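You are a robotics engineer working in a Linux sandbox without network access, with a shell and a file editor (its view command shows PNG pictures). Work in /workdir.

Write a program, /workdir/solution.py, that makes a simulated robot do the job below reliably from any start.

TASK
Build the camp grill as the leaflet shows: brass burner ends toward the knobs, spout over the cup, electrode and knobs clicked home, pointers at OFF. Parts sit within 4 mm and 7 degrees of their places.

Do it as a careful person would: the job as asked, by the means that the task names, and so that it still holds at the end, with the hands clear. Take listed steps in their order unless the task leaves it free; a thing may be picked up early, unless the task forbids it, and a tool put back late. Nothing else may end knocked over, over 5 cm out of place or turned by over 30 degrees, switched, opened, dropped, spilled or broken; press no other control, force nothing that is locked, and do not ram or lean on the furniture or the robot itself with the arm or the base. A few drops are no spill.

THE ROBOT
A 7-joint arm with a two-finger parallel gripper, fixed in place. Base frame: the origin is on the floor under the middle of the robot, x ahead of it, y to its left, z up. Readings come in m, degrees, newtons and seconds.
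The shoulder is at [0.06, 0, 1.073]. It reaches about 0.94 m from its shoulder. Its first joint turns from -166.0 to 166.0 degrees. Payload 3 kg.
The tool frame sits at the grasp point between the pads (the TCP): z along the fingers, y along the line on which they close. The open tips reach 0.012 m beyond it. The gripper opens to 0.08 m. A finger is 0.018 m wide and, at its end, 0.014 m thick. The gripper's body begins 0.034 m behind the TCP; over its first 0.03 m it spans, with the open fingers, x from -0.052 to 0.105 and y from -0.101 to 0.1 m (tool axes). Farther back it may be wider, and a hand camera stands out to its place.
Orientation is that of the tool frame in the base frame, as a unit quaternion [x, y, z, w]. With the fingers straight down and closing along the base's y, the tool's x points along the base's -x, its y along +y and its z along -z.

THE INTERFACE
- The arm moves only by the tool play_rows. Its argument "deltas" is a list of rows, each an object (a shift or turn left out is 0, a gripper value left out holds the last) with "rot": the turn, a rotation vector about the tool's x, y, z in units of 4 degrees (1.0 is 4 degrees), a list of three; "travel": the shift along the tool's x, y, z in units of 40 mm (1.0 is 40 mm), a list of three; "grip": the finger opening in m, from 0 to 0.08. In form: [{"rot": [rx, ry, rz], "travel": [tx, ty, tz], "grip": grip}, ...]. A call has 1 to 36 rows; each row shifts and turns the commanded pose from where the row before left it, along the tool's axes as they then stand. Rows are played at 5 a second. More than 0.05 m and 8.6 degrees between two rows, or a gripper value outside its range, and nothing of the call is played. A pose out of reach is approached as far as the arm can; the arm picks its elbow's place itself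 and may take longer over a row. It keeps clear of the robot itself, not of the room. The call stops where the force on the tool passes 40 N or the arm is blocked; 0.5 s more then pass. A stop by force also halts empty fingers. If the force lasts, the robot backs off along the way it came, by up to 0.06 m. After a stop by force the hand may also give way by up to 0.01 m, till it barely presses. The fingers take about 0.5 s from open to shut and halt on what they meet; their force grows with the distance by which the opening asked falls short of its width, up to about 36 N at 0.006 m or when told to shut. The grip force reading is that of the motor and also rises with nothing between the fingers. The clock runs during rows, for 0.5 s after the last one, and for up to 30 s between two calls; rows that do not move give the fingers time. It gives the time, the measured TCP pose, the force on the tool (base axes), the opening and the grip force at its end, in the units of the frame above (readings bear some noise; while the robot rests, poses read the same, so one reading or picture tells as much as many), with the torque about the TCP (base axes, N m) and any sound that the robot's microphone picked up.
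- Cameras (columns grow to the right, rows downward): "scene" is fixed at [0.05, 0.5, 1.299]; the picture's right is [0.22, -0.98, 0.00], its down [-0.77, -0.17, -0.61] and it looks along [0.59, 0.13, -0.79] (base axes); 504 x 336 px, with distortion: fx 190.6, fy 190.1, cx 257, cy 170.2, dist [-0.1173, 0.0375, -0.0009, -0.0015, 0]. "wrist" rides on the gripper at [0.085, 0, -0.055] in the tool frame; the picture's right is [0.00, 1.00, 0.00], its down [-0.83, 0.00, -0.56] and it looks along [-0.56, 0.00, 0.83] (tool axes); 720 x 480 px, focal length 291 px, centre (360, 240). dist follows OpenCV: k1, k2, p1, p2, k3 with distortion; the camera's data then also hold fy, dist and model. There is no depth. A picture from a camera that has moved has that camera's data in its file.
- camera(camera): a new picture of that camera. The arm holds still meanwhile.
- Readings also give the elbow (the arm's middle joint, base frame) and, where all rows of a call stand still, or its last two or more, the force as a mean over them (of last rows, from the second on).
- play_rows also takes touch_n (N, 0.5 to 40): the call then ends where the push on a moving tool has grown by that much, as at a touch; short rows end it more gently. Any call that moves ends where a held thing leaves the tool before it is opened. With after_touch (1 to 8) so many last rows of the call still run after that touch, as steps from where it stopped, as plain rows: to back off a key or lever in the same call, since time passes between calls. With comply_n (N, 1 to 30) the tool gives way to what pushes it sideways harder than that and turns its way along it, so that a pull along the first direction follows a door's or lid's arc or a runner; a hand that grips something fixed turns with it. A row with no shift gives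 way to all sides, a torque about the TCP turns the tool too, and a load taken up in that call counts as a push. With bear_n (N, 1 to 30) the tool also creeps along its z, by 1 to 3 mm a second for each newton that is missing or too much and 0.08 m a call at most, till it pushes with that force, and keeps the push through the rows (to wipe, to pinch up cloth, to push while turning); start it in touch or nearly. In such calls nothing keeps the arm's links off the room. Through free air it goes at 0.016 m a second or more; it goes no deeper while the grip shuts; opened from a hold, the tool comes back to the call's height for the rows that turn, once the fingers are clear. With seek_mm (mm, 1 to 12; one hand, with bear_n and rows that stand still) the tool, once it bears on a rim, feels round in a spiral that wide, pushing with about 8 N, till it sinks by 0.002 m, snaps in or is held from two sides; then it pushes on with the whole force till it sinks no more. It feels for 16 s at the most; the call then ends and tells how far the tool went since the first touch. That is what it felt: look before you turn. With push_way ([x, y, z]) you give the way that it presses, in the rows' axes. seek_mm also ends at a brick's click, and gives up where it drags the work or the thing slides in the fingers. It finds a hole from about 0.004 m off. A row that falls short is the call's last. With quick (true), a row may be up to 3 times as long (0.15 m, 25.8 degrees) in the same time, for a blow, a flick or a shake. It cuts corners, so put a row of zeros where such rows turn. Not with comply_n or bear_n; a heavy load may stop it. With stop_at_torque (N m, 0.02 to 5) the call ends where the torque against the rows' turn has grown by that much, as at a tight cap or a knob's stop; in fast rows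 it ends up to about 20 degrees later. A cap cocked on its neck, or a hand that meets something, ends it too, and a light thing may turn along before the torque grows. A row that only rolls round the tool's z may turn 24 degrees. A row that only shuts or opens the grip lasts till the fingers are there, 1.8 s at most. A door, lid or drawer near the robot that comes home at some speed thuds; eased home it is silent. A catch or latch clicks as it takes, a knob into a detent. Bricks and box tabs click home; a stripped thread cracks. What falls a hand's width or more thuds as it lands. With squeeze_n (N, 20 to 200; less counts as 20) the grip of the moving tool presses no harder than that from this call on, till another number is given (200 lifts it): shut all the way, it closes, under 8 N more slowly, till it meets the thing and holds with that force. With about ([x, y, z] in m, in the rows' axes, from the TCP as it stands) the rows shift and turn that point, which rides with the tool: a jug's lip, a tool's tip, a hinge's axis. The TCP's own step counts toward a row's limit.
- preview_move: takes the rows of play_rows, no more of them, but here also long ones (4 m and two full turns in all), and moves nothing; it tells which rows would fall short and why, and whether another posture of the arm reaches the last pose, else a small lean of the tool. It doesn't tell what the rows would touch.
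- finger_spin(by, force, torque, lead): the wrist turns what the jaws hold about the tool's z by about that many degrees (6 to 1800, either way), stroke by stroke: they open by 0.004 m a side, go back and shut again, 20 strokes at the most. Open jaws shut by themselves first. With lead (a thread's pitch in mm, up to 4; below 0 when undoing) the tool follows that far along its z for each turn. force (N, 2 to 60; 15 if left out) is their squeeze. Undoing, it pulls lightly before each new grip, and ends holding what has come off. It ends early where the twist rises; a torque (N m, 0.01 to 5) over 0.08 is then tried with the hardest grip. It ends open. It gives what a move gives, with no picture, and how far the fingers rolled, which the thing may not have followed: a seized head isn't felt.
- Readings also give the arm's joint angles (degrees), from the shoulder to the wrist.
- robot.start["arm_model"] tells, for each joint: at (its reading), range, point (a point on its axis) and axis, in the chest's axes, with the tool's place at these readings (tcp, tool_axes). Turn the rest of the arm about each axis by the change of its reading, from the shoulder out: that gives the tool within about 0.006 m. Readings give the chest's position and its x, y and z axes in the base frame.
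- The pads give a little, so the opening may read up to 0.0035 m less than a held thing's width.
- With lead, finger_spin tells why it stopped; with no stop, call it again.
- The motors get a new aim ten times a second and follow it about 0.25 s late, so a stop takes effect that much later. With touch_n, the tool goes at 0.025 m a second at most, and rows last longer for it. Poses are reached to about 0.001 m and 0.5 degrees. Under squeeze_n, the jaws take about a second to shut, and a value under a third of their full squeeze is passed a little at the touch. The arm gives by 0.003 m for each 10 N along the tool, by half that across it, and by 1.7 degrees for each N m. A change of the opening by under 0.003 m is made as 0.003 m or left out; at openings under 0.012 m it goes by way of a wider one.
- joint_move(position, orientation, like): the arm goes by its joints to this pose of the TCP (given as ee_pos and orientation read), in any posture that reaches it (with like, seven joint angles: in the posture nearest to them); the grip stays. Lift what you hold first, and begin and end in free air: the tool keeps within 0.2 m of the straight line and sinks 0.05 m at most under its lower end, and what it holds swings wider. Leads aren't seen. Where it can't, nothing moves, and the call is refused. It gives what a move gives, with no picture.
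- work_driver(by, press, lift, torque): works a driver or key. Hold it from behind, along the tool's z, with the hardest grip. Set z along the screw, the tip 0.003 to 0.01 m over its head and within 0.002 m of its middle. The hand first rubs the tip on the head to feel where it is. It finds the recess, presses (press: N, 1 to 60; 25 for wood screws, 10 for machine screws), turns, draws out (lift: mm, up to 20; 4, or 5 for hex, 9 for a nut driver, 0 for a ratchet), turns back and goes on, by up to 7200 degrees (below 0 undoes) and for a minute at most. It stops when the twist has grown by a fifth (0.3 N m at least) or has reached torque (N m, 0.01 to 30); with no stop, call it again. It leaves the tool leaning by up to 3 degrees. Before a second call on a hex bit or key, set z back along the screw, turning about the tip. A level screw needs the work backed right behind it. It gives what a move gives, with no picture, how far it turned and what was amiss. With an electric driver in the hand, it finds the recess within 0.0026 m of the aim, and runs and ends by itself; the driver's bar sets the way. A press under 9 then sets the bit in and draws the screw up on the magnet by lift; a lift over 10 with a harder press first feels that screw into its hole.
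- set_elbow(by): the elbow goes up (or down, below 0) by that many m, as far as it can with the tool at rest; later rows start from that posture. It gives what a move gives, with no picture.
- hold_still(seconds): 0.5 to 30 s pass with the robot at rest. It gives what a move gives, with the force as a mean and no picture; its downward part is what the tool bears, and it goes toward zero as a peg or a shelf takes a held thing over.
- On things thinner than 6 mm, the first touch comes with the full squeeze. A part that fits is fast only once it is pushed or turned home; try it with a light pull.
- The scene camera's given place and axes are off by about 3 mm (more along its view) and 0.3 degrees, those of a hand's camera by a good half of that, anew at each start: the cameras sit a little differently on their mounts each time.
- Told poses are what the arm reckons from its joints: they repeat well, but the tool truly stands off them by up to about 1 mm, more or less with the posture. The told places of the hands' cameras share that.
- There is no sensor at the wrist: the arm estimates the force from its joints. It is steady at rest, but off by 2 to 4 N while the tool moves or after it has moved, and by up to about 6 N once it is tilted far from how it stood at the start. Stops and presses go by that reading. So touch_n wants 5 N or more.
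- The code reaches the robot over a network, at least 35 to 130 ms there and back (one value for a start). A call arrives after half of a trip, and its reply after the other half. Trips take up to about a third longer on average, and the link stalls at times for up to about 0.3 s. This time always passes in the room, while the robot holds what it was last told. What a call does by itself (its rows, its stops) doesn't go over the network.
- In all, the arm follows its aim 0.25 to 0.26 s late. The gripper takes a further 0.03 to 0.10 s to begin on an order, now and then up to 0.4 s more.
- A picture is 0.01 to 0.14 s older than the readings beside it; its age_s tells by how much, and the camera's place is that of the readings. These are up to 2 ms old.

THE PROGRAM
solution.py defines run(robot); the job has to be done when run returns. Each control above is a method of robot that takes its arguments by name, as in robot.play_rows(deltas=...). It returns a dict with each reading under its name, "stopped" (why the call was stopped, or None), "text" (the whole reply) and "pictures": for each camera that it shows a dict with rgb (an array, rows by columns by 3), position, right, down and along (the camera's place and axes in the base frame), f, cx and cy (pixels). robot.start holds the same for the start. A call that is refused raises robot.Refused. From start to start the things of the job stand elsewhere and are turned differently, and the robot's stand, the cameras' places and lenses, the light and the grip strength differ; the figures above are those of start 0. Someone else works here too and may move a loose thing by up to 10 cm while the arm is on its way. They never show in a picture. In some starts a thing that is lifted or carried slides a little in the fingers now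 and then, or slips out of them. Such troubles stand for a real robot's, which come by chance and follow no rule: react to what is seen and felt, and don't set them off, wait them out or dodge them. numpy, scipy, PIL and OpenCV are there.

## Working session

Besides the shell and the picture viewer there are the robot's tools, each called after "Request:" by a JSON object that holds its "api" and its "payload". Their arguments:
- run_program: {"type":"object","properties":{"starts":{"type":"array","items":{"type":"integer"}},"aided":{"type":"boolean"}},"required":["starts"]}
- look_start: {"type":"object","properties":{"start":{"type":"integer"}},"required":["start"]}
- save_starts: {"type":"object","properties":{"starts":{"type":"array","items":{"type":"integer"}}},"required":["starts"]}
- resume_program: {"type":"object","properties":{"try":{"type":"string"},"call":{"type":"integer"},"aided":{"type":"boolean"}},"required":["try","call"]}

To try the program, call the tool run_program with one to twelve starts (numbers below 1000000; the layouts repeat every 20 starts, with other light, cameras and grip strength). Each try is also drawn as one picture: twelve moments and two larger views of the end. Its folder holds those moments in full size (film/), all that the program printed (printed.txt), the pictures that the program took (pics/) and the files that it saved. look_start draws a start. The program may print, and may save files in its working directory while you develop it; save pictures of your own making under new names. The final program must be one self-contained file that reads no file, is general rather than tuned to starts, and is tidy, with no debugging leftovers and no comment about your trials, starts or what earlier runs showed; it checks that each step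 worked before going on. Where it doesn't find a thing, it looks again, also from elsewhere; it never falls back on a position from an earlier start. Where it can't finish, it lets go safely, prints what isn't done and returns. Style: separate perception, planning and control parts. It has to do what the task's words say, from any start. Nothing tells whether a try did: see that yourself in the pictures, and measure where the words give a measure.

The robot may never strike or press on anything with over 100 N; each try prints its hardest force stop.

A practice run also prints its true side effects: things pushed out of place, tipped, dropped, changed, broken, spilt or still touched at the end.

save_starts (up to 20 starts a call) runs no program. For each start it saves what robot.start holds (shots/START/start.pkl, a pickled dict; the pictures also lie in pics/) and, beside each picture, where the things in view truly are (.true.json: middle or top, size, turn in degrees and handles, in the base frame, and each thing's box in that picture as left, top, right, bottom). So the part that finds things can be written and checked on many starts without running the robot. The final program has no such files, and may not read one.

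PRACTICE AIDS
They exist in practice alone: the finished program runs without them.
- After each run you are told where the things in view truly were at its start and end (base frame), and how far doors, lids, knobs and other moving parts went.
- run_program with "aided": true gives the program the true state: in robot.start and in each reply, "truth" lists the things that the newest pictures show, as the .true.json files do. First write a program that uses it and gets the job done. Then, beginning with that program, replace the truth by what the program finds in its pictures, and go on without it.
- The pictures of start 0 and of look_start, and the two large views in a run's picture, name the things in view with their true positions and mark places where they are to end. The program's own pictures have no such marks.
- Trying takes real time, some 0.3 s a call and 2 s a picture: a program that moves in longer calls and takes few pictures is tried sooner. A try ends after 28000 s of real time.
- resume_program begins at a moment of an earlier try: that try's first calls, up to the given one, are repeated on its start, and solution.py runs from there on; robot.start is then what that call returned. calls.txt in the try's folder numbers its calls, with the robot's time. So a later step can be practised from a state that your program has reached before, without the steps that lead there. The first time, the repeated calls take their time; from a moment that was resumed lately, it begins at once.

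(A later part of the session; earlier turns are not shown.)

```bash
cd /workdir; wc -l src/*.py; cat tmp/b2.txt | tail -70; ps aux | grep -c "bench.py"
```

```text
    17 src/00_head.py
   222 src/10_geometry.py
   244 src/20_models.py
   168 src/25_kinds.py
    67 src/27_relief.py
   228 src/30_fit.py
   234 src/35_search.py
   228 src/40_world.py
    72 src/50_kinematics.py
   432 src/60_planner.py
    96 src/70_arm.py
   174 src/75_scout.py
   181 src/80_hands.py
   110 src/90_job.py
  2473 total
13_1   burne T0   E145 [145 0.77 d3] [38 0.75 d174] #0 -> 0.76 d0.4 a2 71s
16_1   burne T11  E488 [488 0.80 d0] [28 0.64 d175] #0 -> 0.82 d0.2 a1 82s
18_1   burne T0   E97 [214 0.77 d2] [94 0.79 d238] #0 -> 0.77 d2.4 a2 74s
18_2   burne T0   E219 [199 0.77 d2] [-0 0.65 d247] #0 -> 0.80 d1.4 a3 76s
19_1   burne T25  E217 [209 0.64 d1] [23 0.51 d34] #0 -> 0.66 d0.8 a2 73s
12_2   burne T36  E288 [274 0.79 d0] [25 0.61 d172] #0 -> 0.81 d0.4 a3 71s
1_2    burne T22  E515 [514 0.84 d0] [3 0.43 d28] #0 -> 0.84 d0.4 a3 70s
7_2    burne T97  E69 [67 0.68 d16] [68 0.80 d1] #0 -> 0.83 d1.0 a4 70s
13_0   elect T19  E80 [81 0.83 d0] [-inf 0.55 d234] #0 -> 0.80 d0.2 a2 24s
16_0   elect T0   E47 [46 0.85 d0] [11 0.63 d143] #0 -> 0.84 d0.1 a2 25s
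18_0   elect T90  E104 [104 0.86 d1] [25 0.68 d215] #0 -> 0.86 d1.2 a1 23s
19_0   elect T90  E89 [61 0.70 d2] [17 0.51 d49] #0 -> 0.62 d1.9 a176 BAD 19s
13_2   flame T30  E233 [233 0.70 d0] [48 0.59 d208] #0 -> 0.72 d0.3 a6 94s
13_3   flame T157 E491 [490 0.80 d0] [46 0.45 d39] #0 -> 0.79 d0.1 a0 88s
4
```

```bash
cd /workdir; cat src/75_scout.py src/90_job.py
```

```text
# ----------------------------------------------------------------------------
# Control: travelling and looking
# ----------------------------------------------------------------------------

SHOULDER = np.array([60.0, 0.0, 0.0])
SURVEY_SPOTS = ((12, 400), (12, 570), (45, 570), (78, 570), (78, 400), (45, 400))    # bearing, range
SURVEY_HEIGHT = 1080.0


def camera_at(position, heading, pitch):
    """The tool pose that has the camera at this position."""
    return shift(*position) @ tool_down(heading, pitch) @ shift(*-NOMINAL_MOUNT[:3, 3])


def bearing(angle):
    return turn(z=angle)[:3, 0]


class Amiss(Trouble):
    """A trouble that calls for a new look at a certain thing."""

    def __init__(self, thing, how="is not where it should be"):
        super().__init__(f"the {thing.kind.name} {how}")
        self.thing = thing


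class Scout:
    """Takes the tool and its load through free air, and keeps the world up to date."""

    def __init__(self, arm, world, planner):
        self.arm, self.world, self.planner = arm, world, planner
        self.load, self.hold = None, None       # the held thing and its pose in the tool frame
        self.grip = None                        # how it was taken

    def body(self):
        return self.planner.body(self.arm.opening, self.load and (self.load.kind.shape, self.hold))

    def travel(self, goal):
        """Goes to the goal; an empty arm that has wound itself up is first unwound high over the table."""
        if abs(self.arm.joints[2]) > 75 and not self.load:
            self._go(camera_at(SHOULDER + 500 * bearing(45) + 1220 * UP, 45, 0))
            with suppress(self.arm.robot.Refused):
                self.arm.take_usual_posture()
        self._go(goal)

    def _go(self, goal):
        arm = self.arm
        if max(gap(arm.pose, goal)) < 4:
            return
        for route in self.planner.routes(arm.pose, arm.joints, goal, self.body(), self.planner.relief()):
            if arm.can_follow([*route, goal]):
                if not arm.take_route(route, goal) or gap(arm.pose, goal)[0] > 10:
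                    raise Trouble("the arm was stopped on its way")
                if abs(arm.joints[2]) > 20:
                    arm.raise_elbow()
                return
        raise Trouble("the arm found no way")

    def look(self):
        """A picture; it also tells how a load now sits in the fingers, save the plate, which shows too little."""
        view = self.arm.look()
        if self.load and not self.grip.tilt:
            self.load.support, hold = find_in_hand(view, self.load.kind.shape, self.hold)
            self.hold = hold if self.load.support > 0.3 else self.hold
        if self.load:
            view.riders.append((self.load.kind.shape, self.hold))
        return view

    def survey(self):
        """Pictures of the whole table from above."""
        views = []
        for angle, distance in SURVEY_SPOTS:
            pose = camera_at(SHOULDER + distance * bearing(angle) + SURVEY_HEIGHT * UP, angle, -15)
            if self.world.all(FIREBOX):
                self.travel(pose)
            elif not self.arm.move(pose, 35):
                raise Trouble("the arm was stopped on its way")
            views.append(self.look())
        return views

    def get_bearings(self):
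        """Finds all things for the first time, and the camera's true place with the firebox's help."""
        arm, world = self.arm, self.world
        arm.set_fingers(80)
        arm.move(raised(arm.pose, max(0, 1050 - arm.pose[2, 3])))
        views = self.survey()
        table = [SHOULDER + distance * bearing(angle) + TABLE_TOP * UP
                 for angle, distance in grid_of(np.arange(5, 85, 1.5), np.arange(400, 750, 15))]
        arm.lens.white = table_white(views, np.array(table))
        world.find_furnishings(views)
        if not world.all(FIREBOX):
            raise Trouble("the firebox was not found")
        firebox = world.one(FIREBOX)
        close = []
        for heading in (215, 135, 45, -45):
            self.travel(camera_at(firebox.middle - 70 * bearing(heading) + 215 * UP, heading, -12))
            close.append(self.look())
        firebox.pose = calibrate([views[2], views[5], *close], FIREBOX.shape, firebox.pose)
        for thing in world.things:
            if thing is not firebox:
                world.settle(thing, views)
        world.find_parts(views)
        for tray in world.all(PLATE_TRAY) + world.all(BURNER_TRAY):
            if world.missing():
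                world.find_parts([*self.look_round(tray.middle, 260, (-50, 50)), *views])

    def look_round(self, point, distance, turns):
        """Pictures of a point from several sides."""
        views, heading = [], np.degrees(np.arctan2(point[1], point[0] - SHOULDER[0]))
        for angle in turns:
            pose = self.planner.viewpoint(point, distance, heading + angle, self.body())
            if pose is not None:
                self.travel(pose)
                views.append(self.look())
        return views

    def confirm(self, thing, views):
        if not self.world.refit(thing, views):
            raise Amiss(thing)

    def follow(self, host):
        """Checks that a thing is where it was, and looks for it if it is not; tells whether it was."""
        views = [self.look()]
        if not self.world.in_view(host, views) or self.world.refit(host, views):
            return True
        self.arm.move(raised(self.arm.pose, 60))
        if host.kind.grips or not self.world.find_moved(host, [*views, self.look()]):
            raise Amiss(host)
        return False

    def take_stock(self, views):
        """Checks all that the views show, and looks closer at what seems amiss.

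        A part that is gone is forgotten, and one that is off its seat is loose again.
        """
        world = self.world
        for thing in sorted(world.things, key=lambda thing: bool(thing.kind.grips)):
            if not world.in_view(thing, views) or world.as_noted(thing, views):
                continue
            if not thing.kind.grips:
                world.find_moved(thing, views)
                continue
            close = self.look_round(thing.middle, 150, (-45, 45)) if thing.seat is not None else views
            if thing.seat is not None:
                world.refresh(world.one(FIREBOX), close)
            if not world.refit(thing, close):
                world.things.remove(thing)
            elif not world.sits_well(thing):
                thing.seat = None

    def search(self, views, centre, half_width, needed):
        """Looks for the missing parts in the views; doubtful finds are compared from close by."""
        world = self.world
        for kind in world.missing():
            finds = []
            for quality, pose in world.strays(kind, views, centre, half_width)[:3]:
                if kind in world.missing() and quality > WORTH_A_LOOK:
                    close = [] if quality > BEYOND_DOUBT else self.look_round(apply(pose, kind.shape.middle), 150, (-45, 45))
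                    finds += world.judge(kind, [*close, *views], [pose])
                    world.add(kind, finds, BEYOND_DOUBT)
            world.add(kind, sorted(finds, key=lambda find: -find[0]), needed)

    def track_down(self, point):
        """Brings the world up to date round a point, and over the whole table if a part is still missing."""
        world = self.world
        views = self.look_round(point, 220, (0, -75, 75))
        self.take_stock(views)
        self.search(views, point, 200, SURELY_FOUND)
        if world.missing():
            views = self.survey()
            self.take_stock(views)
            world.find_furnishings(views)
            world.find_parts(views)
            self.search(views, WORK_AREA[0], 500, FOUND)
# ----------------------------------------------------------------------------
# The job
# ----------------------------------------------------------------------------

MOST_MOVES, MOST_TROUBLES = 36, 14


class Job:
    def __init__(self, robot):
        self.arm, self.world = Arm(robot), World()
        self.planner = Planner(self.arm.kinematics, self.world)
        self.scout = Scout(self.arm, self.world, self.planner)
        self.handler = Handler(self.scout)
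        self.failures = (Trouble, robot.Refused)
        self.moves = 0

    def next_part(self, kind):
        """A loose part of the kind: one that lies in the grill's way, or else the easiest."""
        if not self.world.loose(kind):
            raise Trouble(f"no {kind.name} was found")
        on_grill = self.world.lying_on(self.world.one(FIREBOX))
        return min(self.world.loose(kind), key=lambda thing: (thing not in on_grill, cost_of(self.planner.seating(thing))))

    def advance(self, thing):
        """Takes a part to its seat or to a stopover, or clears the way to it."""
        hindrance = None
        if not is_roomy(self.planner.seating(thing)):
            self.scout.take_stock(self.scout.look_round(thing.middle, 160, (-45, 45)))
            if thing not in self.world.things:
                raise Amiss(thing)
            hindrance = self.planner.hindrance(thing)
        if hindrance:
            self.move(hindrance, self.planner.setting_down)
        else:
            self.move(thing, self.planner.best_plan)

    def move(self, thing, planning):
        """Takes a part to where the planning says, and checks the outcome."""
        world = self.world
        self.moves += 1
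        place = self.handler.take(thing, planning)
        self.handler.put(place)
        views = [self.scout.look()]
        world.refresh(world.base_of(place.host), views)
        thing.seat = place.seat
        if not world.as_noted(thing, views):
            raise Amiss(thing)
        if thing.kind is PLATE:
            self.inspect()
        print(f"{thing.kind.name} {'set down on the way' if thing.seat is None else 'in place'}")

    def empty_hand(self):
        if self.scout.load:
            self.handler.put_back()
        else:
            self.handler.withdraw(self.arm.opening + 4)

    def recover(self, trouble):
        """Empties the hand, gets clear and finds out anew how things stand."""
        point = trouble.thing.middle if isinstance(trouble, Amiss) else np.array([*self.arm.pose[:2, 3], TABLE_TOP + 20])
        self.empty_hand()
        self.scout.track_down(point)

    def undone(self):
        return [kind for kind in ORDER if self.world.free_seats(kind)]

    def inspect(self):
        """Looks the grill over from three sides; parts that don't sit right are loose again."""
        self.scout.take_stock(self.scout.look_round(self.world.one(FIREBOX).middle, 230, (-70, 70, 0)))

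    def build(self):
        """Works through the leaflet's steps; tells whether all are done."""
        trouble = None
        for _ in range(MOST_TROUBLES):
            try:
                if not self.world.all(FIREBOX):
                    self.scout.get_bearings()
                elif trouble:
                    self.recover(trouble)
                while self.undone():
                    if self.moves == MOST_MOVES:
                        return False
                    self.advance(self.next_part(self.undone()[0]))
                self.inspect()
                if self.undone():
                    raise Trouble(f"the {self.undone()[0].name} is out of place")
                return True
            except self.failures as error:
                print(error)
                trouble = error
                if isinstance(error, Dropped):
                    self.scout.load = None
        return False

    def give_up(self):
        """Sets down what is held and takes the hand away."""
        try:
            if self.world.all(FIREBOX):
                self.empty_hand()
        except self.failures as error:
            print(error)
        print("not done:", ", ".join(kind.name for kind in self.undone()) or "the last check")


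def run(robot):
    job = Job(robot)
    if job.build():
        print("the grill is built")
    else:
        job.give_up()
```

```bash
cd /workdir; cat src/80_hands.py
```

```text
# ----------------------------------------------------------------------------
# Control: taking, sliding and putting
# ----------------------------------------------------------------------------

GIVE = 0.3      # how far the arm gives along the tool, in mm for each N


class Handler:
    """Takes parts and puts them down."""

    def __init__(self, scout):
        self.scout = scout
        self.arm, self.world, self.planner = scout.arm, scout.world, scout.planner

    def sink(self, goal, heights, touch=7, way=UP):
        """Comes down in stages, each of which takes out the error left; tells how far short a touch stopped it."""
        for height in heights:
            left = (self.arm.pose - goal)[:3, 3] @ way - height
            if left > -2 and not self.arm.move(shift(*height * way) @ goal, np.clip(left / 6, 1.2, 5), touch_n=touch):
                break
        return (self.arm.pose - goal)[:3, 3] @ way

    def rise(self, goal, way=UP):
        """Eases off along way, and goes on to the goal."""
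        clear = shift(*15 * way) @ self.arm.pose
        self.arm.play(self.arm.rows([clear], 4) + self.arm.rows([goal], 12, clear))

    def withdraw(self, opening):
        """Lets go with the fingers at this opening, and opens them fully once they are clear."""
        self.arm.set_fingers(opening)
        self.rise(self.planner.standoff(self.arm.pose, 60), way_out(self.arm.pose))
        self.arm.set_fingers(80)

    def tool_for(self, pose):
        return pose @ inverse(self.scout.hold)

    def guide(self, poses, step, touch):
        """Takes the held part through the poses."""
        self.arm.play(self.arm.rows([self.tool_for(pose) for pose in poses], step), touch_n=touch)

    def tilt_over(self, pose):
        return tilt_of(inverse(pose) @ self.arm.pose @ self.scout.hold)

    def swing(self, pose, share):
        """Tips the held plate about its far pins to this share of the grip's tilt; other parts stay as they are."""
        tilt = self.scout.grip.tilt
        if tilt:
            shares = np.linspace(min(self.tilt_over(pose) / abs(tilt), 1), share, 9)
            self.guide([raised(pose @ tipped(share * tilt), 1.5 + 2 * share) for share in shares], 15, 14)

    def aim_at(self, thing, planning):
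        """Looks at the thing from ever closer; ends just above it, with the plan for it."""
        views = []
        for distance, aside in ((100, thing.kind.aside), (35, 0), (35, 0), (35, 0)):
            plan = planning(thing)
            if plan is None:
                raise Amiss(thing, "can't be gripped where it lies")
            pose = self.planner.standoff(thing.pose @ plan.grip.tool, distance, aside)
            if len(views) > 1 and max(gap(self.arm.pose, pose)) < 8:
                break
            self.scout.travel(pose)
            if len(views) < 3:
                views.append(self.scout.look())
                self.scout.confirm(thing, views)
        return plan

    def slide(self, thing, plan):
        """Draws the thing along the plan's way with the fingertips resting on it."""
        arm, press = self.arm, thing.pose @ plan.grip.tool
        arm.set_fingers(plan.opening)
        if abs(self.sink(press, (12, 4, -5), 5)) < 3.5:
            offset = arm.pose[2, 3] - press[2, 3]
            way = [raised(thing.pose @ step @ plan.grip.tool, offset) for step in plan.way[1:]]
            arm.play(arm.rows(way, 6), bear_n=6)
            thing.pose = raised(arm.pose, -offset) @ inverse(plan.grip.tool)
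        self.withdraw(plan.opening)

    def close_on(self, thing, plan):
        """Brings the fingers round the thing and shuts them."""
        arm, goal = self.arm, thing.pose @ plan.grip.tool
        way = way_out(goal)
        arm.set_fingers(plan.opening)
        self.sink(goal, (14, 6), way=way)
        unloaded, heights = arm.force @ way, (-4,) if plan.grip.bottoms else (0, 0)
        short = self.sink(goal, heights, 6, way)
        if short > 2:
            raise Trouble(f"the fingers met something beside the {thing.kind.name}")
        if arm.force @ way - unloaded > 2 or plan.grip.tilt:
            arm.move(shift(*(0.8 if arm.stopped else 0.8 + short - heights[-1]) * way) @ arm.pose)
        arm.set_fingers(0, squeeze_n=thing.kind.squeeze)
        arm.rest()
        if not -4 < arm.opening - plan.grip.result.width < 2.5:
            raise Trouble(f"the fingers missed the {thing.kind.name}")

    def take(self, thing, planning):
        """Picks the thing up as the planning says; tells where it is to go."""
        arm, scout = self.arm, self.scout
        for _ in range(3):
            plan = self.aim_at(thing, planning)
            if plan.way is None:
                break
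            self.slide(thing, plan)
        else:
            raise Trouble(f"the {thing.kind.name} did not slide free")
        self.close_on(thing, plan)
        error = (inverse(arm.pose) @ thing.pose - inverse(plan.grip.tool))[:3, 3] * (1, 0, 1)
        scout.load, scout.grip = thing, plan.grip.result
        scout.hold = shift(*error) @ inverse(scout.grip.tool)
        thing.pose = arm.pose @ scout.hold
        self.world.things.remove(thing)
        self.swing(thing.pose, 1)
        self.rise(raised(arm.pose, 30))
        scout.look()
        return plan.place

    def hover(self, place):
        """The tool pose that has the held part over the place, clear of the host and the parts in it."""
        host = self.world.base_of(place.host)
        top = max(apply(thing.pose, thing.kind.shape.hull)[:, 2].max() for thing in [host, *self.world.seated_in(host)])
        bottom = apply(place.pose, self.scout.load.kind.shape.hull)[:, 2].min()
        return raised(self.tool_for(place.pose @ tipped(self.scout.grip.tilt)), max(place.entry + 30, top + 15 - bottom))

    def put(self, place):
        """Brings the held part to the place and lets go of it there."""
        scout, kind, tilt = self.scout, self.scout.load.kind, self.scout.grip.tilt
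        host, to_seat = self.world.base_of(place.host), place.seat is not None
        for aside in (0, 0, 2, -2, 0):
            scout.travel(self.hover(place))
            if not scout.follow(host):
                continue
            scout.travel(self.hover(place))
            self.sink(self.tool_for(place.pose @ tipped(tilt)), (place.entry + 18, place.entry + 10))
            if tilt:
                return self.lay_plate(place.pose)
            self.world.refresh(host, [scout.look()])
            aim = place.pose @ shift(y=aside * bool(place.entry))
            self.guide([aim @ pose for pose in kind.way_in if to_seat], 1.5, 12)
            if self.lower(self.tool_for(aim), place.entry, kind.push * to_seat):
                return self.release(self.arm.pose @ scout.hold)
            self.rise(raised(self.arm.pose, place.entry + 15))
        raise Trouble(f"the {kind.name} did not go in")

    def lay_plate(self, pose):
        """Swings the plate down and lets go of it; if it then isn't home, it is taken anew from there."""
        self.swing(pose, 0)
        if self.tilt_over(pose) > 8:
            self.swing(pose, 1)
            self.rise(raised(self.arm.pose, 30))
            raise Trouble("the cooking plate met something on its way down")
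        if not self.arm.stopped:
            self.sink(self.tool_for(pose), (-4,))
        self.release(pose)

    def lower(self, goal, entry, push):
        """Lowers the part into its guides, feeling round if it meets a rim; tells whether it is home."""
        arm, clicks = self.arm, self.arm.clicks
        if not entry:
            return self.sink(goal, (6, 2, -6), 5) < 10
        down = (-goal[2, :3]).tolist()
        if self.sink(goal, (entry + 5, entry + 1, 3, -5)) > max(entry - 3, 3.5):
            arm.play([{}] * 8, bear_n=push or 8, seek_mm=3, push_way=down)
        if push and arm.clicks == clicks:
            arm.play([{}] * 8, bear_n=push, push_way=down)
            arm.move(raised(arm.pose, GIVE * push))
        return -4 < arm.pose[2, 3] - goal[2, 3] < max(3, entry / 3) and (not push or arm.clicks > clicks)

    def put_back(self):
        """Sets the held part down where it came from."""
        pose, tilt = self.scout.load.pose, self.scout.grip.tilt
        self.scout.travel(raised(self.tool_for(pose @ tipped(tilt)), 35))
        if tilt:
            return self.lay_plate(pose)
        self.sink(self.tool_for(pose), (12, 4, -8))
        self.release(self.arm.pose @ self.scout.hold)

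    def release(self, pose):
        """Lets go of the held part, which then should be at this pose."""
        thing, self.scout.load = self.scout.load, None
        thing.pose = pose
        self.world.things.append(thing)
        self.withdraw(max(self.scout.grip.width, self.arm.opening) + RELEASE_GAP + 1.5)
```

```bash
cd /workdir; cat src/60_planner.py
```

```text
# ----------------------------------------------------------------------------
# Planning: grips, viewpoints and routes
# ----------------------------------------------------------------------------

RELEASE_GAP, MOST_GRIPS = 3.5, 400
FINGER_PLAY = {14: 0.0, 9: 0.2, 5: 0.8, 3: 3.0}     # spare opening before a grip, and its cost


@dataclass(eq=False)
class Place:
    """Where a part may be put: a seat, or a stopover from which it can be gripped better."""
    host: Thing
    local: np.ndarray
    entry: float = 0.0
    seat: int = None
    cost: float = 0.0
    swing: list = ()            # the tool's way down in the part's frame, if the part is laid over from upended

    @property
    def pose(self):
        return self.host.pose @ self.local


@dataclass
class Plan:
    """How to take a part and where to put it, or else the way to slide it free."""
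    grip: Grip
    opening: float
    cost: float
    place: Place = None
    way: list = None
    swing: list = ()            # the tool's way up in the part's frame, if the part is upended


def cost_of(plan):
    return plan.cost if plan else np.inf


def is_roomy(plan):
    return plan is not None and plan.opening > plan.grip.width + 4


def way_out(tool):
    """The steepest direction in which open fingers can leave what lies between them."""
    return unit(UP - tool[2, 1] * tool[:3, 1] - 1e-3 * tool[:3, 2])


def steepness(tools):
    """The cost of tool poses that are not upright; most of it goes to jaws that don't close level."""
    return (1 + tools[..., 2, 2]) + 3 * np.abs(tools[..., 2, 1])


def heading_of(tool):
    return np.degrees(np.arctan2(-tool[0, 1], tool[1, 1]))


def chance_grips(shape, pose):
    """Pinches that would hold a thing however it lies, found by sweeping the pads over it from many sides."""
    def swept(image, cells):
        return cv2.dilate(image, np.ones((cells, cells), np.uint8))

    points, grips = apply(pose, shape.skin(2)), []
    middle, level_axis = points.mean(0), pose[:3, np.abs(pose[2, :3]).argmin()]
    stride = int(np.clip(np.ptp(shape.hull, axis=0).max() / 30, 2, 6))
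    headings = np.degrees(np.arctan2(level_axis[1], level_axis[0])) + np.arange(0, 360, 15)
    for heading, roll, pitch in grid_of(headings, (0, -12, 12, -24, 24), range(-60, 61, 15)):
        tool = shift(*middle) @ turn(z=heading) @ turn(x=roll) @ tool_down(0, pitch)
        local = apply(inverse(tool), points)
        corner = 2 * np.floor(local[:, ::2].min(0) / 2) - 8
        cells = np.round((local[:, ::2] - corner) / 2).astype(int)
        sides = np.full((2, *cells.max(0) + 5), -1e3, np.float32)
        for image, side in zip(sides, SIDES):
            np.maximum.at(image, tuple(cells.T), np.float32(side * local[:, 1]))
        left, right = swept(sides[0], 7), swept(sides[1], 7)
        width, thickness = left + right, swept(sides[0], 2) + swept(sides[1], 2)
        bulge, skew = swept(sides[0], 11) + swept(sides[1], 11) - width, width - swept(thickness, 7)
        x, z = np.meshgrid(*(start + 2 * np.arange(count) for start, count in zip(corner, width.shape)), indexing="ij")
        spots = np.dstack([x, (right - left) / 2, z - 3])
        tips = tool[2, 3] + (spots + (0, 0, FINGER_TIP)) @ tool[2, :3] - 9 * abs(tool[2, 0]) - (width / 2 + 17) * abs(tool[2, 1])
        costs = 3 + skew / 2 + np.minimum(width - swept(thickness, 3), 2) / 2 + np.hypot(x, z) / 30
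        firm = (width > 2.2) & (width < 70) & (bulge < 0.8) & (skew < 4) & (tips > points[:, 2].min() + 0.8)
        for row in np.flatnonzero(firm.any(1) & (x[:, 0] / 2 % stride == 0)):
            depths = np.flatnonzero(firm[row])
            grips += [Grip(inverse(pose) @ tool @ shift(*spots[row, k]), float(width[row, k]), float(costs[row, k]))
                      for k in {depths[0], depths[costs[row, depths].argmin()]}]
    return grips


def come_to_rest(kind, pose):
    """The thing turned about its middle into the nearest of its rests."""
    top = max((pose[:3, :3] @ rest[2, :3] for rest in kind.rests), key=lambda top: top[2])
    pivot = shift(*apply(pose, kind.shape.middle))
    return pivot @ turn(*righting(top)) @ inverse(pivot) @ pose


def righting(direction):
    """The least turn that makes the direction point up, as a rotation vector."""
    return unit(np.cross(direction, UP)) * np.degrees(np.arccos(np.clip(direction[2], -1, 1)))


def arc(foot, heading, length, angles, pitches):
    """Tool poses on a circle about the foot, which lies that way and at these angles from straight down."""
    return [shift(*foot) @ turn(z=heading) @ turn(y=-angle) @ shift(z=length) @ turn(y=angle) @ tool_down(0, pitch)
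            for angle, pitch in zip(angles, pitches)]


def spread(toll, start):
    """The least sum of tolls from the start to each cell of a grid."""
    distance = np.full(toll.shape, np.inf)
    distance[start] = 0
    for _ in range(max(toll.shape)):
        distance = np.minimum(distance, minimum_filter(distance, 3) + toll)
        for axis in range(toll.ndim):
            distance = np.minimum(distance, minimum_filter(distance, np.eye(toll.ndim, dtype=int)[axis] * 2 + 1) + 0.7 * toll)
    return distance


def trace_back(distance, end):
    """The cells from the start to the end."""
    way = [np.array(end)]
    while distance[tuple(way[0])] > 0:
        near = np.clip(way[0] + grid_of(*[(-1, 0, 1)] * distance.ndim).astype(int), 0, np.array(distance.shape) - 1)
        way.insert(0, near[distance[tuple(near.T)].argmin()])
    return way


class Planner:
    """Chooses tool poses that the arm reaches and that keep the hand clear of things."""

    def __init__(self, kinematics, world):
        self.kinematics, self.world = kinematics, world
        self.hand, self.coarse_hand = hand_shape().skin(4), hand_shape().skin(14)
        self.shut_fingers = finger_shape(0.1).skin(2)

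    def relief(self, *left_out):
        return Relief(self.world.others(*left_out), yaw_of(self.world.one(FIREBOX).pose))

    def fingers(self, opening):
        return self.shut_fingers + np.sign(self.shut_fingers[:, 1:2]) * (0, opening / 2, 0)

    def body(self, opening, load=None):
        """Points on all that travels with the tool; load is a shape with its pose in the tool frame."""
        points = [self.coarse_hand, self.fingers(opening)[::12]]
        return np.vstack(points + ([apply(load[1], load[0].skin(12))] if load else []))

    def finger_risk(self, relief, tool, opening):
        """How near the fingers come to things at this pose and on their way out."""
        way = way_out(tool)
        poses = [shift(*step * way) @ tool for step in ((0, 15, 30) if way[2] < 0.99 else (0,))]
        tight = relief.room(poses, self.fingers(opening), 0, 1, 2, 4).min(1) < 0.4
        return np.inf if tight[0] else np.dot((1.0, 0.6, 0.3), tight[1:])

    def hand_risk(self, relief, poses):
        near, far = relief.room(poses, self.hand, 2, 7)
        return np.where(near < 1.5, np.inf, np.clip(1 - far / 8, 0, 1))

    def effort(self, relief, poses):
        """Postures for the poses and their strain, which is endless where the arm can't go."""
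        joints, short = self.kinematics.solve(poses)
        _, anchors, _ = self.kinematics.forward(joints)
        blocked = short > 0.5
        for share in (0.0, 0.3, 0.6):
            link = anchors[:, 4] + share * (anchors[:, 3] - anchors[:, 4])
            blocked |= relief.room([shift(*point) for point in link], [(0, 0, 0)], 70)[0] < 75
        return joints, np.where(blocked, np.inf, self.kinematics.strain(joints))

    def _rate(self, relief, poses, costs):
        """Adds the hand's risk and the arm's strain to the costs; also gives the postures."""
        costs = np.where(poses[:, 2, 2] > 0.1, np.inf, costs)
        joints = np.zeros((len(poses), 7))
        for measure in ("hand", "arm"):
            good = np.isfinite(costs)
            if good.any() and measure == "hand":
                costs[good] += self.hand_risk(relief, poses[good])
            elif good.any():
                joints[good], strain = self.effort(relief, poses[good])
                ways = [shift(*50 * way_out(pose) + 20 * UP) for pose in poses[good]]
                costs[good] += strain + self.effort(relief, ways @ poses[good])[1]
        return costs, joints

    def _rate_grips(self, relief, holds, costs):
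        """The same for pairs of a part's pose and a grip, both at rest and tipped up."""
        if any(grip.tilt for _, grip in holds):
            costs = self._rate(relief, np.array([raised(pose @ tipped(grip.tilt) @ grip.tool, 30)
                                                 for pose, grip in holds]), costs)[0]
        return self._rate(relief, np.array([pose @ grip.tool for pose, grip in holds]), costs)

    def usable(self, thing, grips, relief=None):
        """The likeliest grips that come from above as the thing now lies, and plainly run into nothing."""
        def clear(grip):
            shape, way = thing.kind.shape, way_out(thing.pose @ grip.tool) @ thing.pose[:3, :3]
            fingers = apply(grip.tool, self.fingers(grip.width + 3)[::5])
            return not shape.holds(apply(grip.tool, self.hand), 3) and (
                shape.holds(fingers, 0) or not any(shape.holds(fingers + back * way, 0) for back in (8, 16, 30)))

        tools = thing.pose @ np.reshape([grip.tool for grip in grips], (-1, 4, 4))
        order = np.argsort(steepness(tools) + [grip.cost for grip in grips], kind="stable")
        order = order[tools[order, 2, 2] < -0.25]
        if relief and len(order) > MOST_GRIPS:
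            order = order[relief.room(tools[order], self.coarse_hand, 2)[0] > 1.5]
            order = [k for k in order if relief.room(tools[k], self.fingers(grips[k].width + 3)[::12], 0)[0] > 0.4]
        return [grips[k] for k in order[:MOST_GRIPS] if clear(grips[k])]

    def picks(self, relief, thing, grips):
        """The grips that can be had where the thing lies: (grip, opening, cost, posture)."""
        grips = self.usable(thing, grips, relief)
        if not grips:
            return []
        tools = np.array([thing.pose @ grip.tool for grip in grips])
        options = np.array([[self.finger_risk(relief, tool, min(grip.width + play, 80)) + cost
                             for play, cost in FINGER_PLAY.items()] for grip, tool in zip(grips, tools)])
        options[np.isinf(options[:, -1])] = np.inf
        openings = np.array(list(FINGER_PLAY))[options.argmin(1)] + [grip.width for grip in grips]
        costs = options.min(1) + steepness(tools) + [grip.cost for grip in grips]
        costs, joints = self._rate_grips(relief, [(thing.pose, grip) for grip in grips], costs)
        return [pick for pick in zip(grips, openings, costs, joints) if np.isfinite(pick[2])]

    def plans(self, relief, picks, places):
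        """Yields the ways to put a part at one of the places after one of the picks, about best first."""
        pairs = [(pick, place, place.pose @ pick[0].result.tool) for pick, place in product(picks, places)]
        pairs = sorted(((pick[2] + place.cost + steepness(tool), pick, place, tool) for pick, place, tool in pairs
                        if tool[2, 2] < 0.1), key=lambda pair: pair[0])
        for first in range(0, len(pairs), 500):
            costs, picks, places, tools = zip(*pairs[first:first + 500])
            costs = [cost + self.finger_risk(relief, tool, pick[0].result.width + RELEASE_GAP)
                     for cost, pick, tool in zip(costs, picks, tools)]
            costs, joints = self._rate_grips(relief, [(place.pose, pick[0].result) for pick, place in zip(picks, places)], costs)
            costs += np.abs(joints - [pick[3] for pick in picks])[:, 4:].sum(1) / 300
            for k in np.argsort(costs)[:np.isfinite(costs).sum()]:
                yield Plan(*picks[k][:2], costs[k], places[k])

    def seating(self, thing, relief=None):
        """The best plan that takes the thing straight to a free seat, if there is one."""
        kind, relief = thing.kind, relief or self.relief(thing)
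        seats = [Place(self.world.one(FIREBOX), pose, kind.entry, seat) for seat in self.world.free_seats(kind)
                 for pose in turned_alike(kind, kind.seats[seat])]
        return next(self.plans(relief, self.picks(relief, thing, kind.grips), seats), None)

    def stands(self, relief, thing):
        """The stands on the grill from which the thing could go on to a seat."""
        kind, firebox = thing.kind, self.world.one(FIREBOX)
        rooms = relief.room([firebox.pose @ stand for stand in kind.stands], kind.shape.skin(6), 3)[0]
        onward = [(stand, self.seating(Thing(kind, firebox.pose @ stand), relief))
                  for stand, room in zip(kind.stands, rooms) if room > -2 - kind.entry * kind.round]
        return [Place(firebox, pose, kind.entry * kind.round, cost=plan.cost) for stand, plan in onward if plan
                for pose in turned_alike(kind, stand)]

    def open_spots(self, relief, thing):
        """For each tray and the plate, the point of its floor with the most room round it."""
        for host in self.world.things:
            if host.kind.floor and host is not thing and tilt_of(host.pose) < 3:
                points = grid_of(*np.outer(host.kind.shape.hull.max(0)[:2], np.linspace(-0.7, 0.7, 9)), (host.kind.floor,))
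                rooms = relief.room([host.pose @ shift(*point) for point in points], [(0, 0, 2)], 20, 30, 40, 55, 70)
                yield host, points[((rooms > 0).sum(0) - np.hypot(*points.T[:2]) / 200).argmax()]

    def lay_downs(self, relief, thing):
        """Open places where the thing can be let go so that it comes to rest as near upright as may be."""
        shape, turns = thing.kind.shape, []
        rests = [(thing.pose[:3, :3] @ rest[2, :3], round(tilt_of(rest))) for rest in thing.kind.rests]
        for tilt in {tilt for _, tilt in rests if tilt < tilt_of(come_to_rest(thing.kind, thing.pose)) + 10}:
            way = righting(max((top for top, its_tilt in rests if its_tilt == tilt), key=lambda top: top[2]))
            for short in (0, 14, 28, 42)[:2 if tilt and len(rests) > 2 else 4]:
                pose = turn(*way - short * unit(way)) @ thing.pose
                fall = apply(resting_on(0, shape, pose) - resting_on(0, shape, come_to_rest(thing.kind, pose)), shape.middle)[2]
                if not short or (np.linalg.norm(way) > short + 10 and fall < 25):
                    turns.append((turn(z=-yaw_of(pose)) @ pose, tilt / 12 + short / 14))
        return [replace(place, local=raised(place.local, fall), cost=place.cost + fall / 2)
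                for place in self._open_places(relief, thing, turns) for fall in (0, 6, 14)]

    def _open_places(self, relief, thing, turns):
        """The places at the open spots where the thing has room; turns are its attitudes with their costs."""
        shape = thing.kind.shape
        places = [Place(host, shift(*spot[:2]) @ resting_on(spot[2], shape, turn(z=yaw) @ pose), cost=cost)
                  for host, spot in self.open_spots(relief, thing) for pose, cost in turns for yaw in ALL_ROUND]
        rooms = relief.room([place.pose for place in places], shape.skin(10), 6)[0] if places else []
        return [place for place, room in zip(places, rooms) if room > -2]

    def turning_over(self, relief, thing, grips):
        """For a long part on its back: upend it by one end, and lay it over while it pivots in the fingers."""
        def far_end(grip):
            return apply(inverse(grip.tool), shape.middle - (np.sign(grip.tool[0, 3]) * half, 0, 0))

        def cost_of_way(poses):
            return self._rate(relief, np.array(poses), np.zeros(len(poses)))[0].max()

        shape, half = thing.kind.shape, np.ptp(thing.kind.shape.hull[:, 0]) / 2
        grips = [grip for grip in grips if 8 < half - abs(grip.tool[0, 3]) < 26 and abs((thing.pose @ grip.tool)[2, 1]) < 0.1
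                 and 0.4 < unit(far_end(grip))[0] < 0.9]
        for grip, opening, cost, _ in sorted(self.picks(relief, thing, grips), key=lambda pick: pick[2])[:6]:
            tool, (across, _, along) = thing.pose @ grip.tool, far_end(grip)
            length, hang = np.hypot(across, along), np.degrees(np.arctan2(across, along))
            angles = np.linspace(np.degrees(np.arctan2(tool[2, 0], -tool[2, 2])) - hang, 0, 10)
            up = arc(apply(tool, (across, 0, along)) + 6 * UP, heading_of(tool), length, angles, angles + hang)
            plans = []
            for place in self._open_places(relief, thing, [(frame(), 0)]) if np.isfinite(cost_of_way(up)) else ():
                down = arc((half + 3, 0, 8), 0, length, np.linspace(20, 88, 10), np.linspace(hang + 20, 0, 10))
                down = [shift(-k) @ pose for k, pose in enumerate(down)]
                plans.append(Plan(grip, opening, cost + cost_of_way(place.pose @ down), replace(place, swing=down),
                                  swing=list(inverse(thing.pose) @ up)))
            if np.isfinite(min(map(cost_of, plans), default=np.inf)):
                return min(plans, key=cost_of)
        return None

    def setting_down(self, thing, relief=None, look_ahead=True):
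        """The best plan that lays the thing down in an open place from which it can go on, if there is one."""
        kind, relief = thing.kind, relief or self.relief(thing)
        grips = [*kind.grips, *kind.spare_grips, *chance_grips(kind.shape, thing.pose)]
        if kind in (BURNER, SHIELD) and tilt_of(thing.pose) > 135 and (plan := self.turning_over(relief, thing, grips)):
            return plan
        tried = []
        for plan in self.plans(relief, self.picks(relief, thing, grips), self.lay_downs(relief, thing)):
            floor = apply(plan.place.host.pose, (0, 0, plan.place.host.kind.floor))[2]
            pose = shift(*apply(plan.place.pose, kind.shape.middle)[:2]) @ resting_on(
                floor, kind.shape, come_to_rest(kind, plan.place.pose))
            if all(max(gap(pose, other)) > 40 for _, other in tried):
                if not look_ahead or self._goes_on(Thing(kind, pose), relief):
                    return plan
                tried.append((plan, pose))
            if len(tried) == 8:
                break
        return tried[0][0] if tried else None

    def _goes_on(self, thing, relief):
        plan = self.best_plan(thing, relief, False)
        return bool(plan and plan.place) and (plan.place.host.kind is FIREBOX or tilt_of(plan.place.pose) < tilt_of(thing.pose) - 25)

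    def best_plan(self, thing, relief=None, look_ahead=True):
        """Straight to a seat with a roomy grip if that can be; else a slide, a tight grip or a stopover."""
        kind, relief = thing.kind, relief or self.relief(thing)
        plan = self.seating(thing, relief)
        if plan and not is_roomy(plan) and kind is SHIELD:
            plan = self.slide(relief, thing) or plan
        if plan is None and kind.stands:
            grips = kind.grips if kind.round else [*kind.grips, *kind.spare_grips]
            plan = next(self.plans(relief, self.picks(relief, thing, grips), self.stands(relief, thing)), None)
        if plan is None and kind is SHIELD and tilt_of(thing.pose) < 3:
            plan = self.slide(relief, thing)
        return plan or self.setting_down(thing, relief, look_ahead) or self.slide(relief, thing)

    def hindrance(self, thing):
        """The small loose part without which the thing could be gripped much better, if there is one."""
        def distance(part):
            return np.linalg.norm(apply(thing.pose, thing.kind.shape.points) - part.middle, axis=1).min()

        near = [part for kind in (KNOB, CUP) for part in self.world.loose(kind) if part is not thing and distance(part) < 65]
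        cost = cost_of(self.best_plan(thing))
        return next((part for part in sorted(near, key=distance)
                     if cost_of(self.best_plan(thing, self.relief(thing, part))) < cost - 2 and self.setting_down(part)), None)

    def slide(self, relief, thing):
        """For a hemmed-in thing: where to press on it, and its way to a place where it can be gripped."""
        kind, presses = thing.kind, self.usable(thing, thing.kind.presses)
        if not presses:
            return None
        steps = np.arange(-45, 46) * 3.5
        moves, size, start = grid_of(steps, steps, (0,)), (len(steps),) * 2, (len(steps) // 2,) * 2
        poses, skin = np.array([shift(*move) @ thing.pose for move in moves]), kind.shape.skin(14)
        rubbing = np.dot((60, 6, 1), np.array(relief.room(poses, skin, 0, 1, 4)) < -2)
        near = (rubbing < 60) | (np.linalg.norm(moves, axis=1) < 6)
        ends = poses @ inverse(thing.pose) @ come_to_rest(kind, thing.pose)
        ends[:, 2, 3] -= relief.room(ends, skin, 0)[0]
        level = (apply(inverse(thing.pose), thing.middle) @ (ends - poses)[:, 2, :3].T + (ends - poses)[:, 2, 3]) > -30
        rest = Thing(kind, come_to_rest(kind, thing.pose))
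        grips = self.usable(rest, [*kind.grips, *kind.spare_grips]) or self.usable(rest, chance_grips(kind.shape, rest.pose))
        ways = []
        for press in presses:
            toll = np.full(len(poses), np.inf)
            clear = relief.room(poses[near] @ press.tool, self.body(press.width), 2)[0] > 0
            toll[near] = np.where(clear & level[near], 1 + rubbing[near], np.inf)
            toll = toll.reshape(size)
            if not np.isfinite(toll[start] + self._rate(relief, (thing.pose @ press.tool)[None], [0.0])[0][0]):
                continue
            distance = spread(toll, start)
            behind = moves[:, :2] @ (thing.middle - (thing.pose @ press.tool)[:3, 3])[:2] > -1
            reached = np.flatnonzero(np.isfinite(distance.ravel()) & (rubbing < 6) & behind & moves.any(1))
            total = distance.ravel()[reached] + self._cramp(relief, ends[reached], skin, grips[:3])
            for end in reached[np.argsort(total)[:40:8]]:
                if self.picks(relief, Thing(kind, ends[end]), grips):
                    way = trace_back(distance, np.unravel_index(end, size))
                    way = [inverse(thing.pose) @ poses[np.ravel_multi_index(cell, size)] for cell in way]
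                    ways.append(Plan(press, press.width, total[reached == end][0], way=way))
                    break
            if len(ways) > 1:
                break
        return min(ways, key=cost_of, default=None)

    def _cramp(self, relief, poses, skin, grips):
        """For each pose of a thing, how little room the easiest of these grips would have, and how uneven the ground is."""
        best = np.full(len(poses), np.inf)
        for grip in grips:
            rooms = relief.room(poses @ grip.tool, self.body(grip.width + 5), 1, 3, 6, 10)
            best = np.minimum(best, np.dot((1000, 40, 15, 5), np.array(rooms) < 0.3))
        return best + 200 * (relief.room(poses, skin[np.abs(skin[:, 0]) < 8], 0)[0] > 1.5)

    def standoff(self, tool, distance, aside=0):
        """The tool drawn back and to its upper or nearer side, as far as it reaches, with the open hand clear."""
        relief, way = self.relief(), way_out(tool)
        side = tool[:3, 1] * np.sign(tool[:3, 1] @ (5 * UP - unit(tool[:3, 3] * (1, 1, 0))))
        poses = np.array([shift(*share * (distance * way + aside * side)) @ tool for share in (1, 0.8, 0.6, 0.4)])
        poses[:, 2, 3] += np.maximum(0, 4 - relief.room(poses, self.body(80), 3)[0])
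        return poses[np.argmax(self.effort(relief, poses)[1] < 1.5)]

    def viewpoint(self, point, distance, heading, body, pitch=-12):
        """A free tool pose with the point in clear view, as near as may be to the wishes."""
        relief = self.relief()
        ray = NOMINAL_MOUNT[:3, :3] @ unit((0, -0.15, 1))
        wishes = grid_of(np.arange(-180, 180, 15), (0, -15, 15, 30), (0, 30, 70, 120))
        poses = np.array([shift(*point) @ tool_down(heading + turned, pitch + leaned)
                          @ shift(*(-NOMINAL_MOUNT[:3, 3] - (distance + back) * ray)) for turned, leaned, back in wishes])
        costs = np.abs(wishes) @ (1 / 45, 1 / 25, 1 / 40) + self.effort(relief, poses)[1]
        costs[relief.room(poses, body, 15)[0] < 15] = np.inf
        return poses[costs.argmin()] if np.isfinite(costs.min()) else None

    def routes(self, start, joints, goal, body, relief):
        """Ways from start to goal, lowest first: straight up, across above all things, straight down."""
        goal_joints = self.kinematics.solve([goal])[0][0]
        expected = (goal_joints - joints) @ (1, 0, 1, 0, 0, 0, -1)
        swing = expected + wrap(heading_of(goal) - heading_of(start) - expected)
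        unswung = frame(turn(z=-swing)[:3, :3] @ goal[:3, :3], goal[:3, 3])
        distance, angle = gap(start, unswung)
        shares = np.linspace(0, 1, int(np.clip(max(distance / 20, (angle + abs(swing)) / 8), 2, 30)) + 1)
        inward = unit((self.kinematics.anchors[0] - (start + goal)[:3, 3] / 2) * (1, 1, 0))
        routes = []
        for bow in (0, 80, -80, 160):
            poses = np.array([blend(start, unswung, share) for share in shares])
            poses[:, :3, :3] = [turn(z=share * swing)[:3, :3] for share in shares] @ poses[:, :3, :3]
            poses[:, :3, 3] += np.outer(bow * np.sin(np.pi * shares), inward)
            lack = 12 - relief.room(poses, body, 15)[0]
            level = np.where(lack > 0, poses[:, 2, 3] + lack, 0).max()
            poses[:, 2, 3] = np.maximum(poses[:, 2, 3], level)
            routes.append((poses[:, 2, 3].mean() + abs(bow) / 3, list(poses)))
        return [poses for _, poses in sorted(routes, key=lambda route: route[0])]
```

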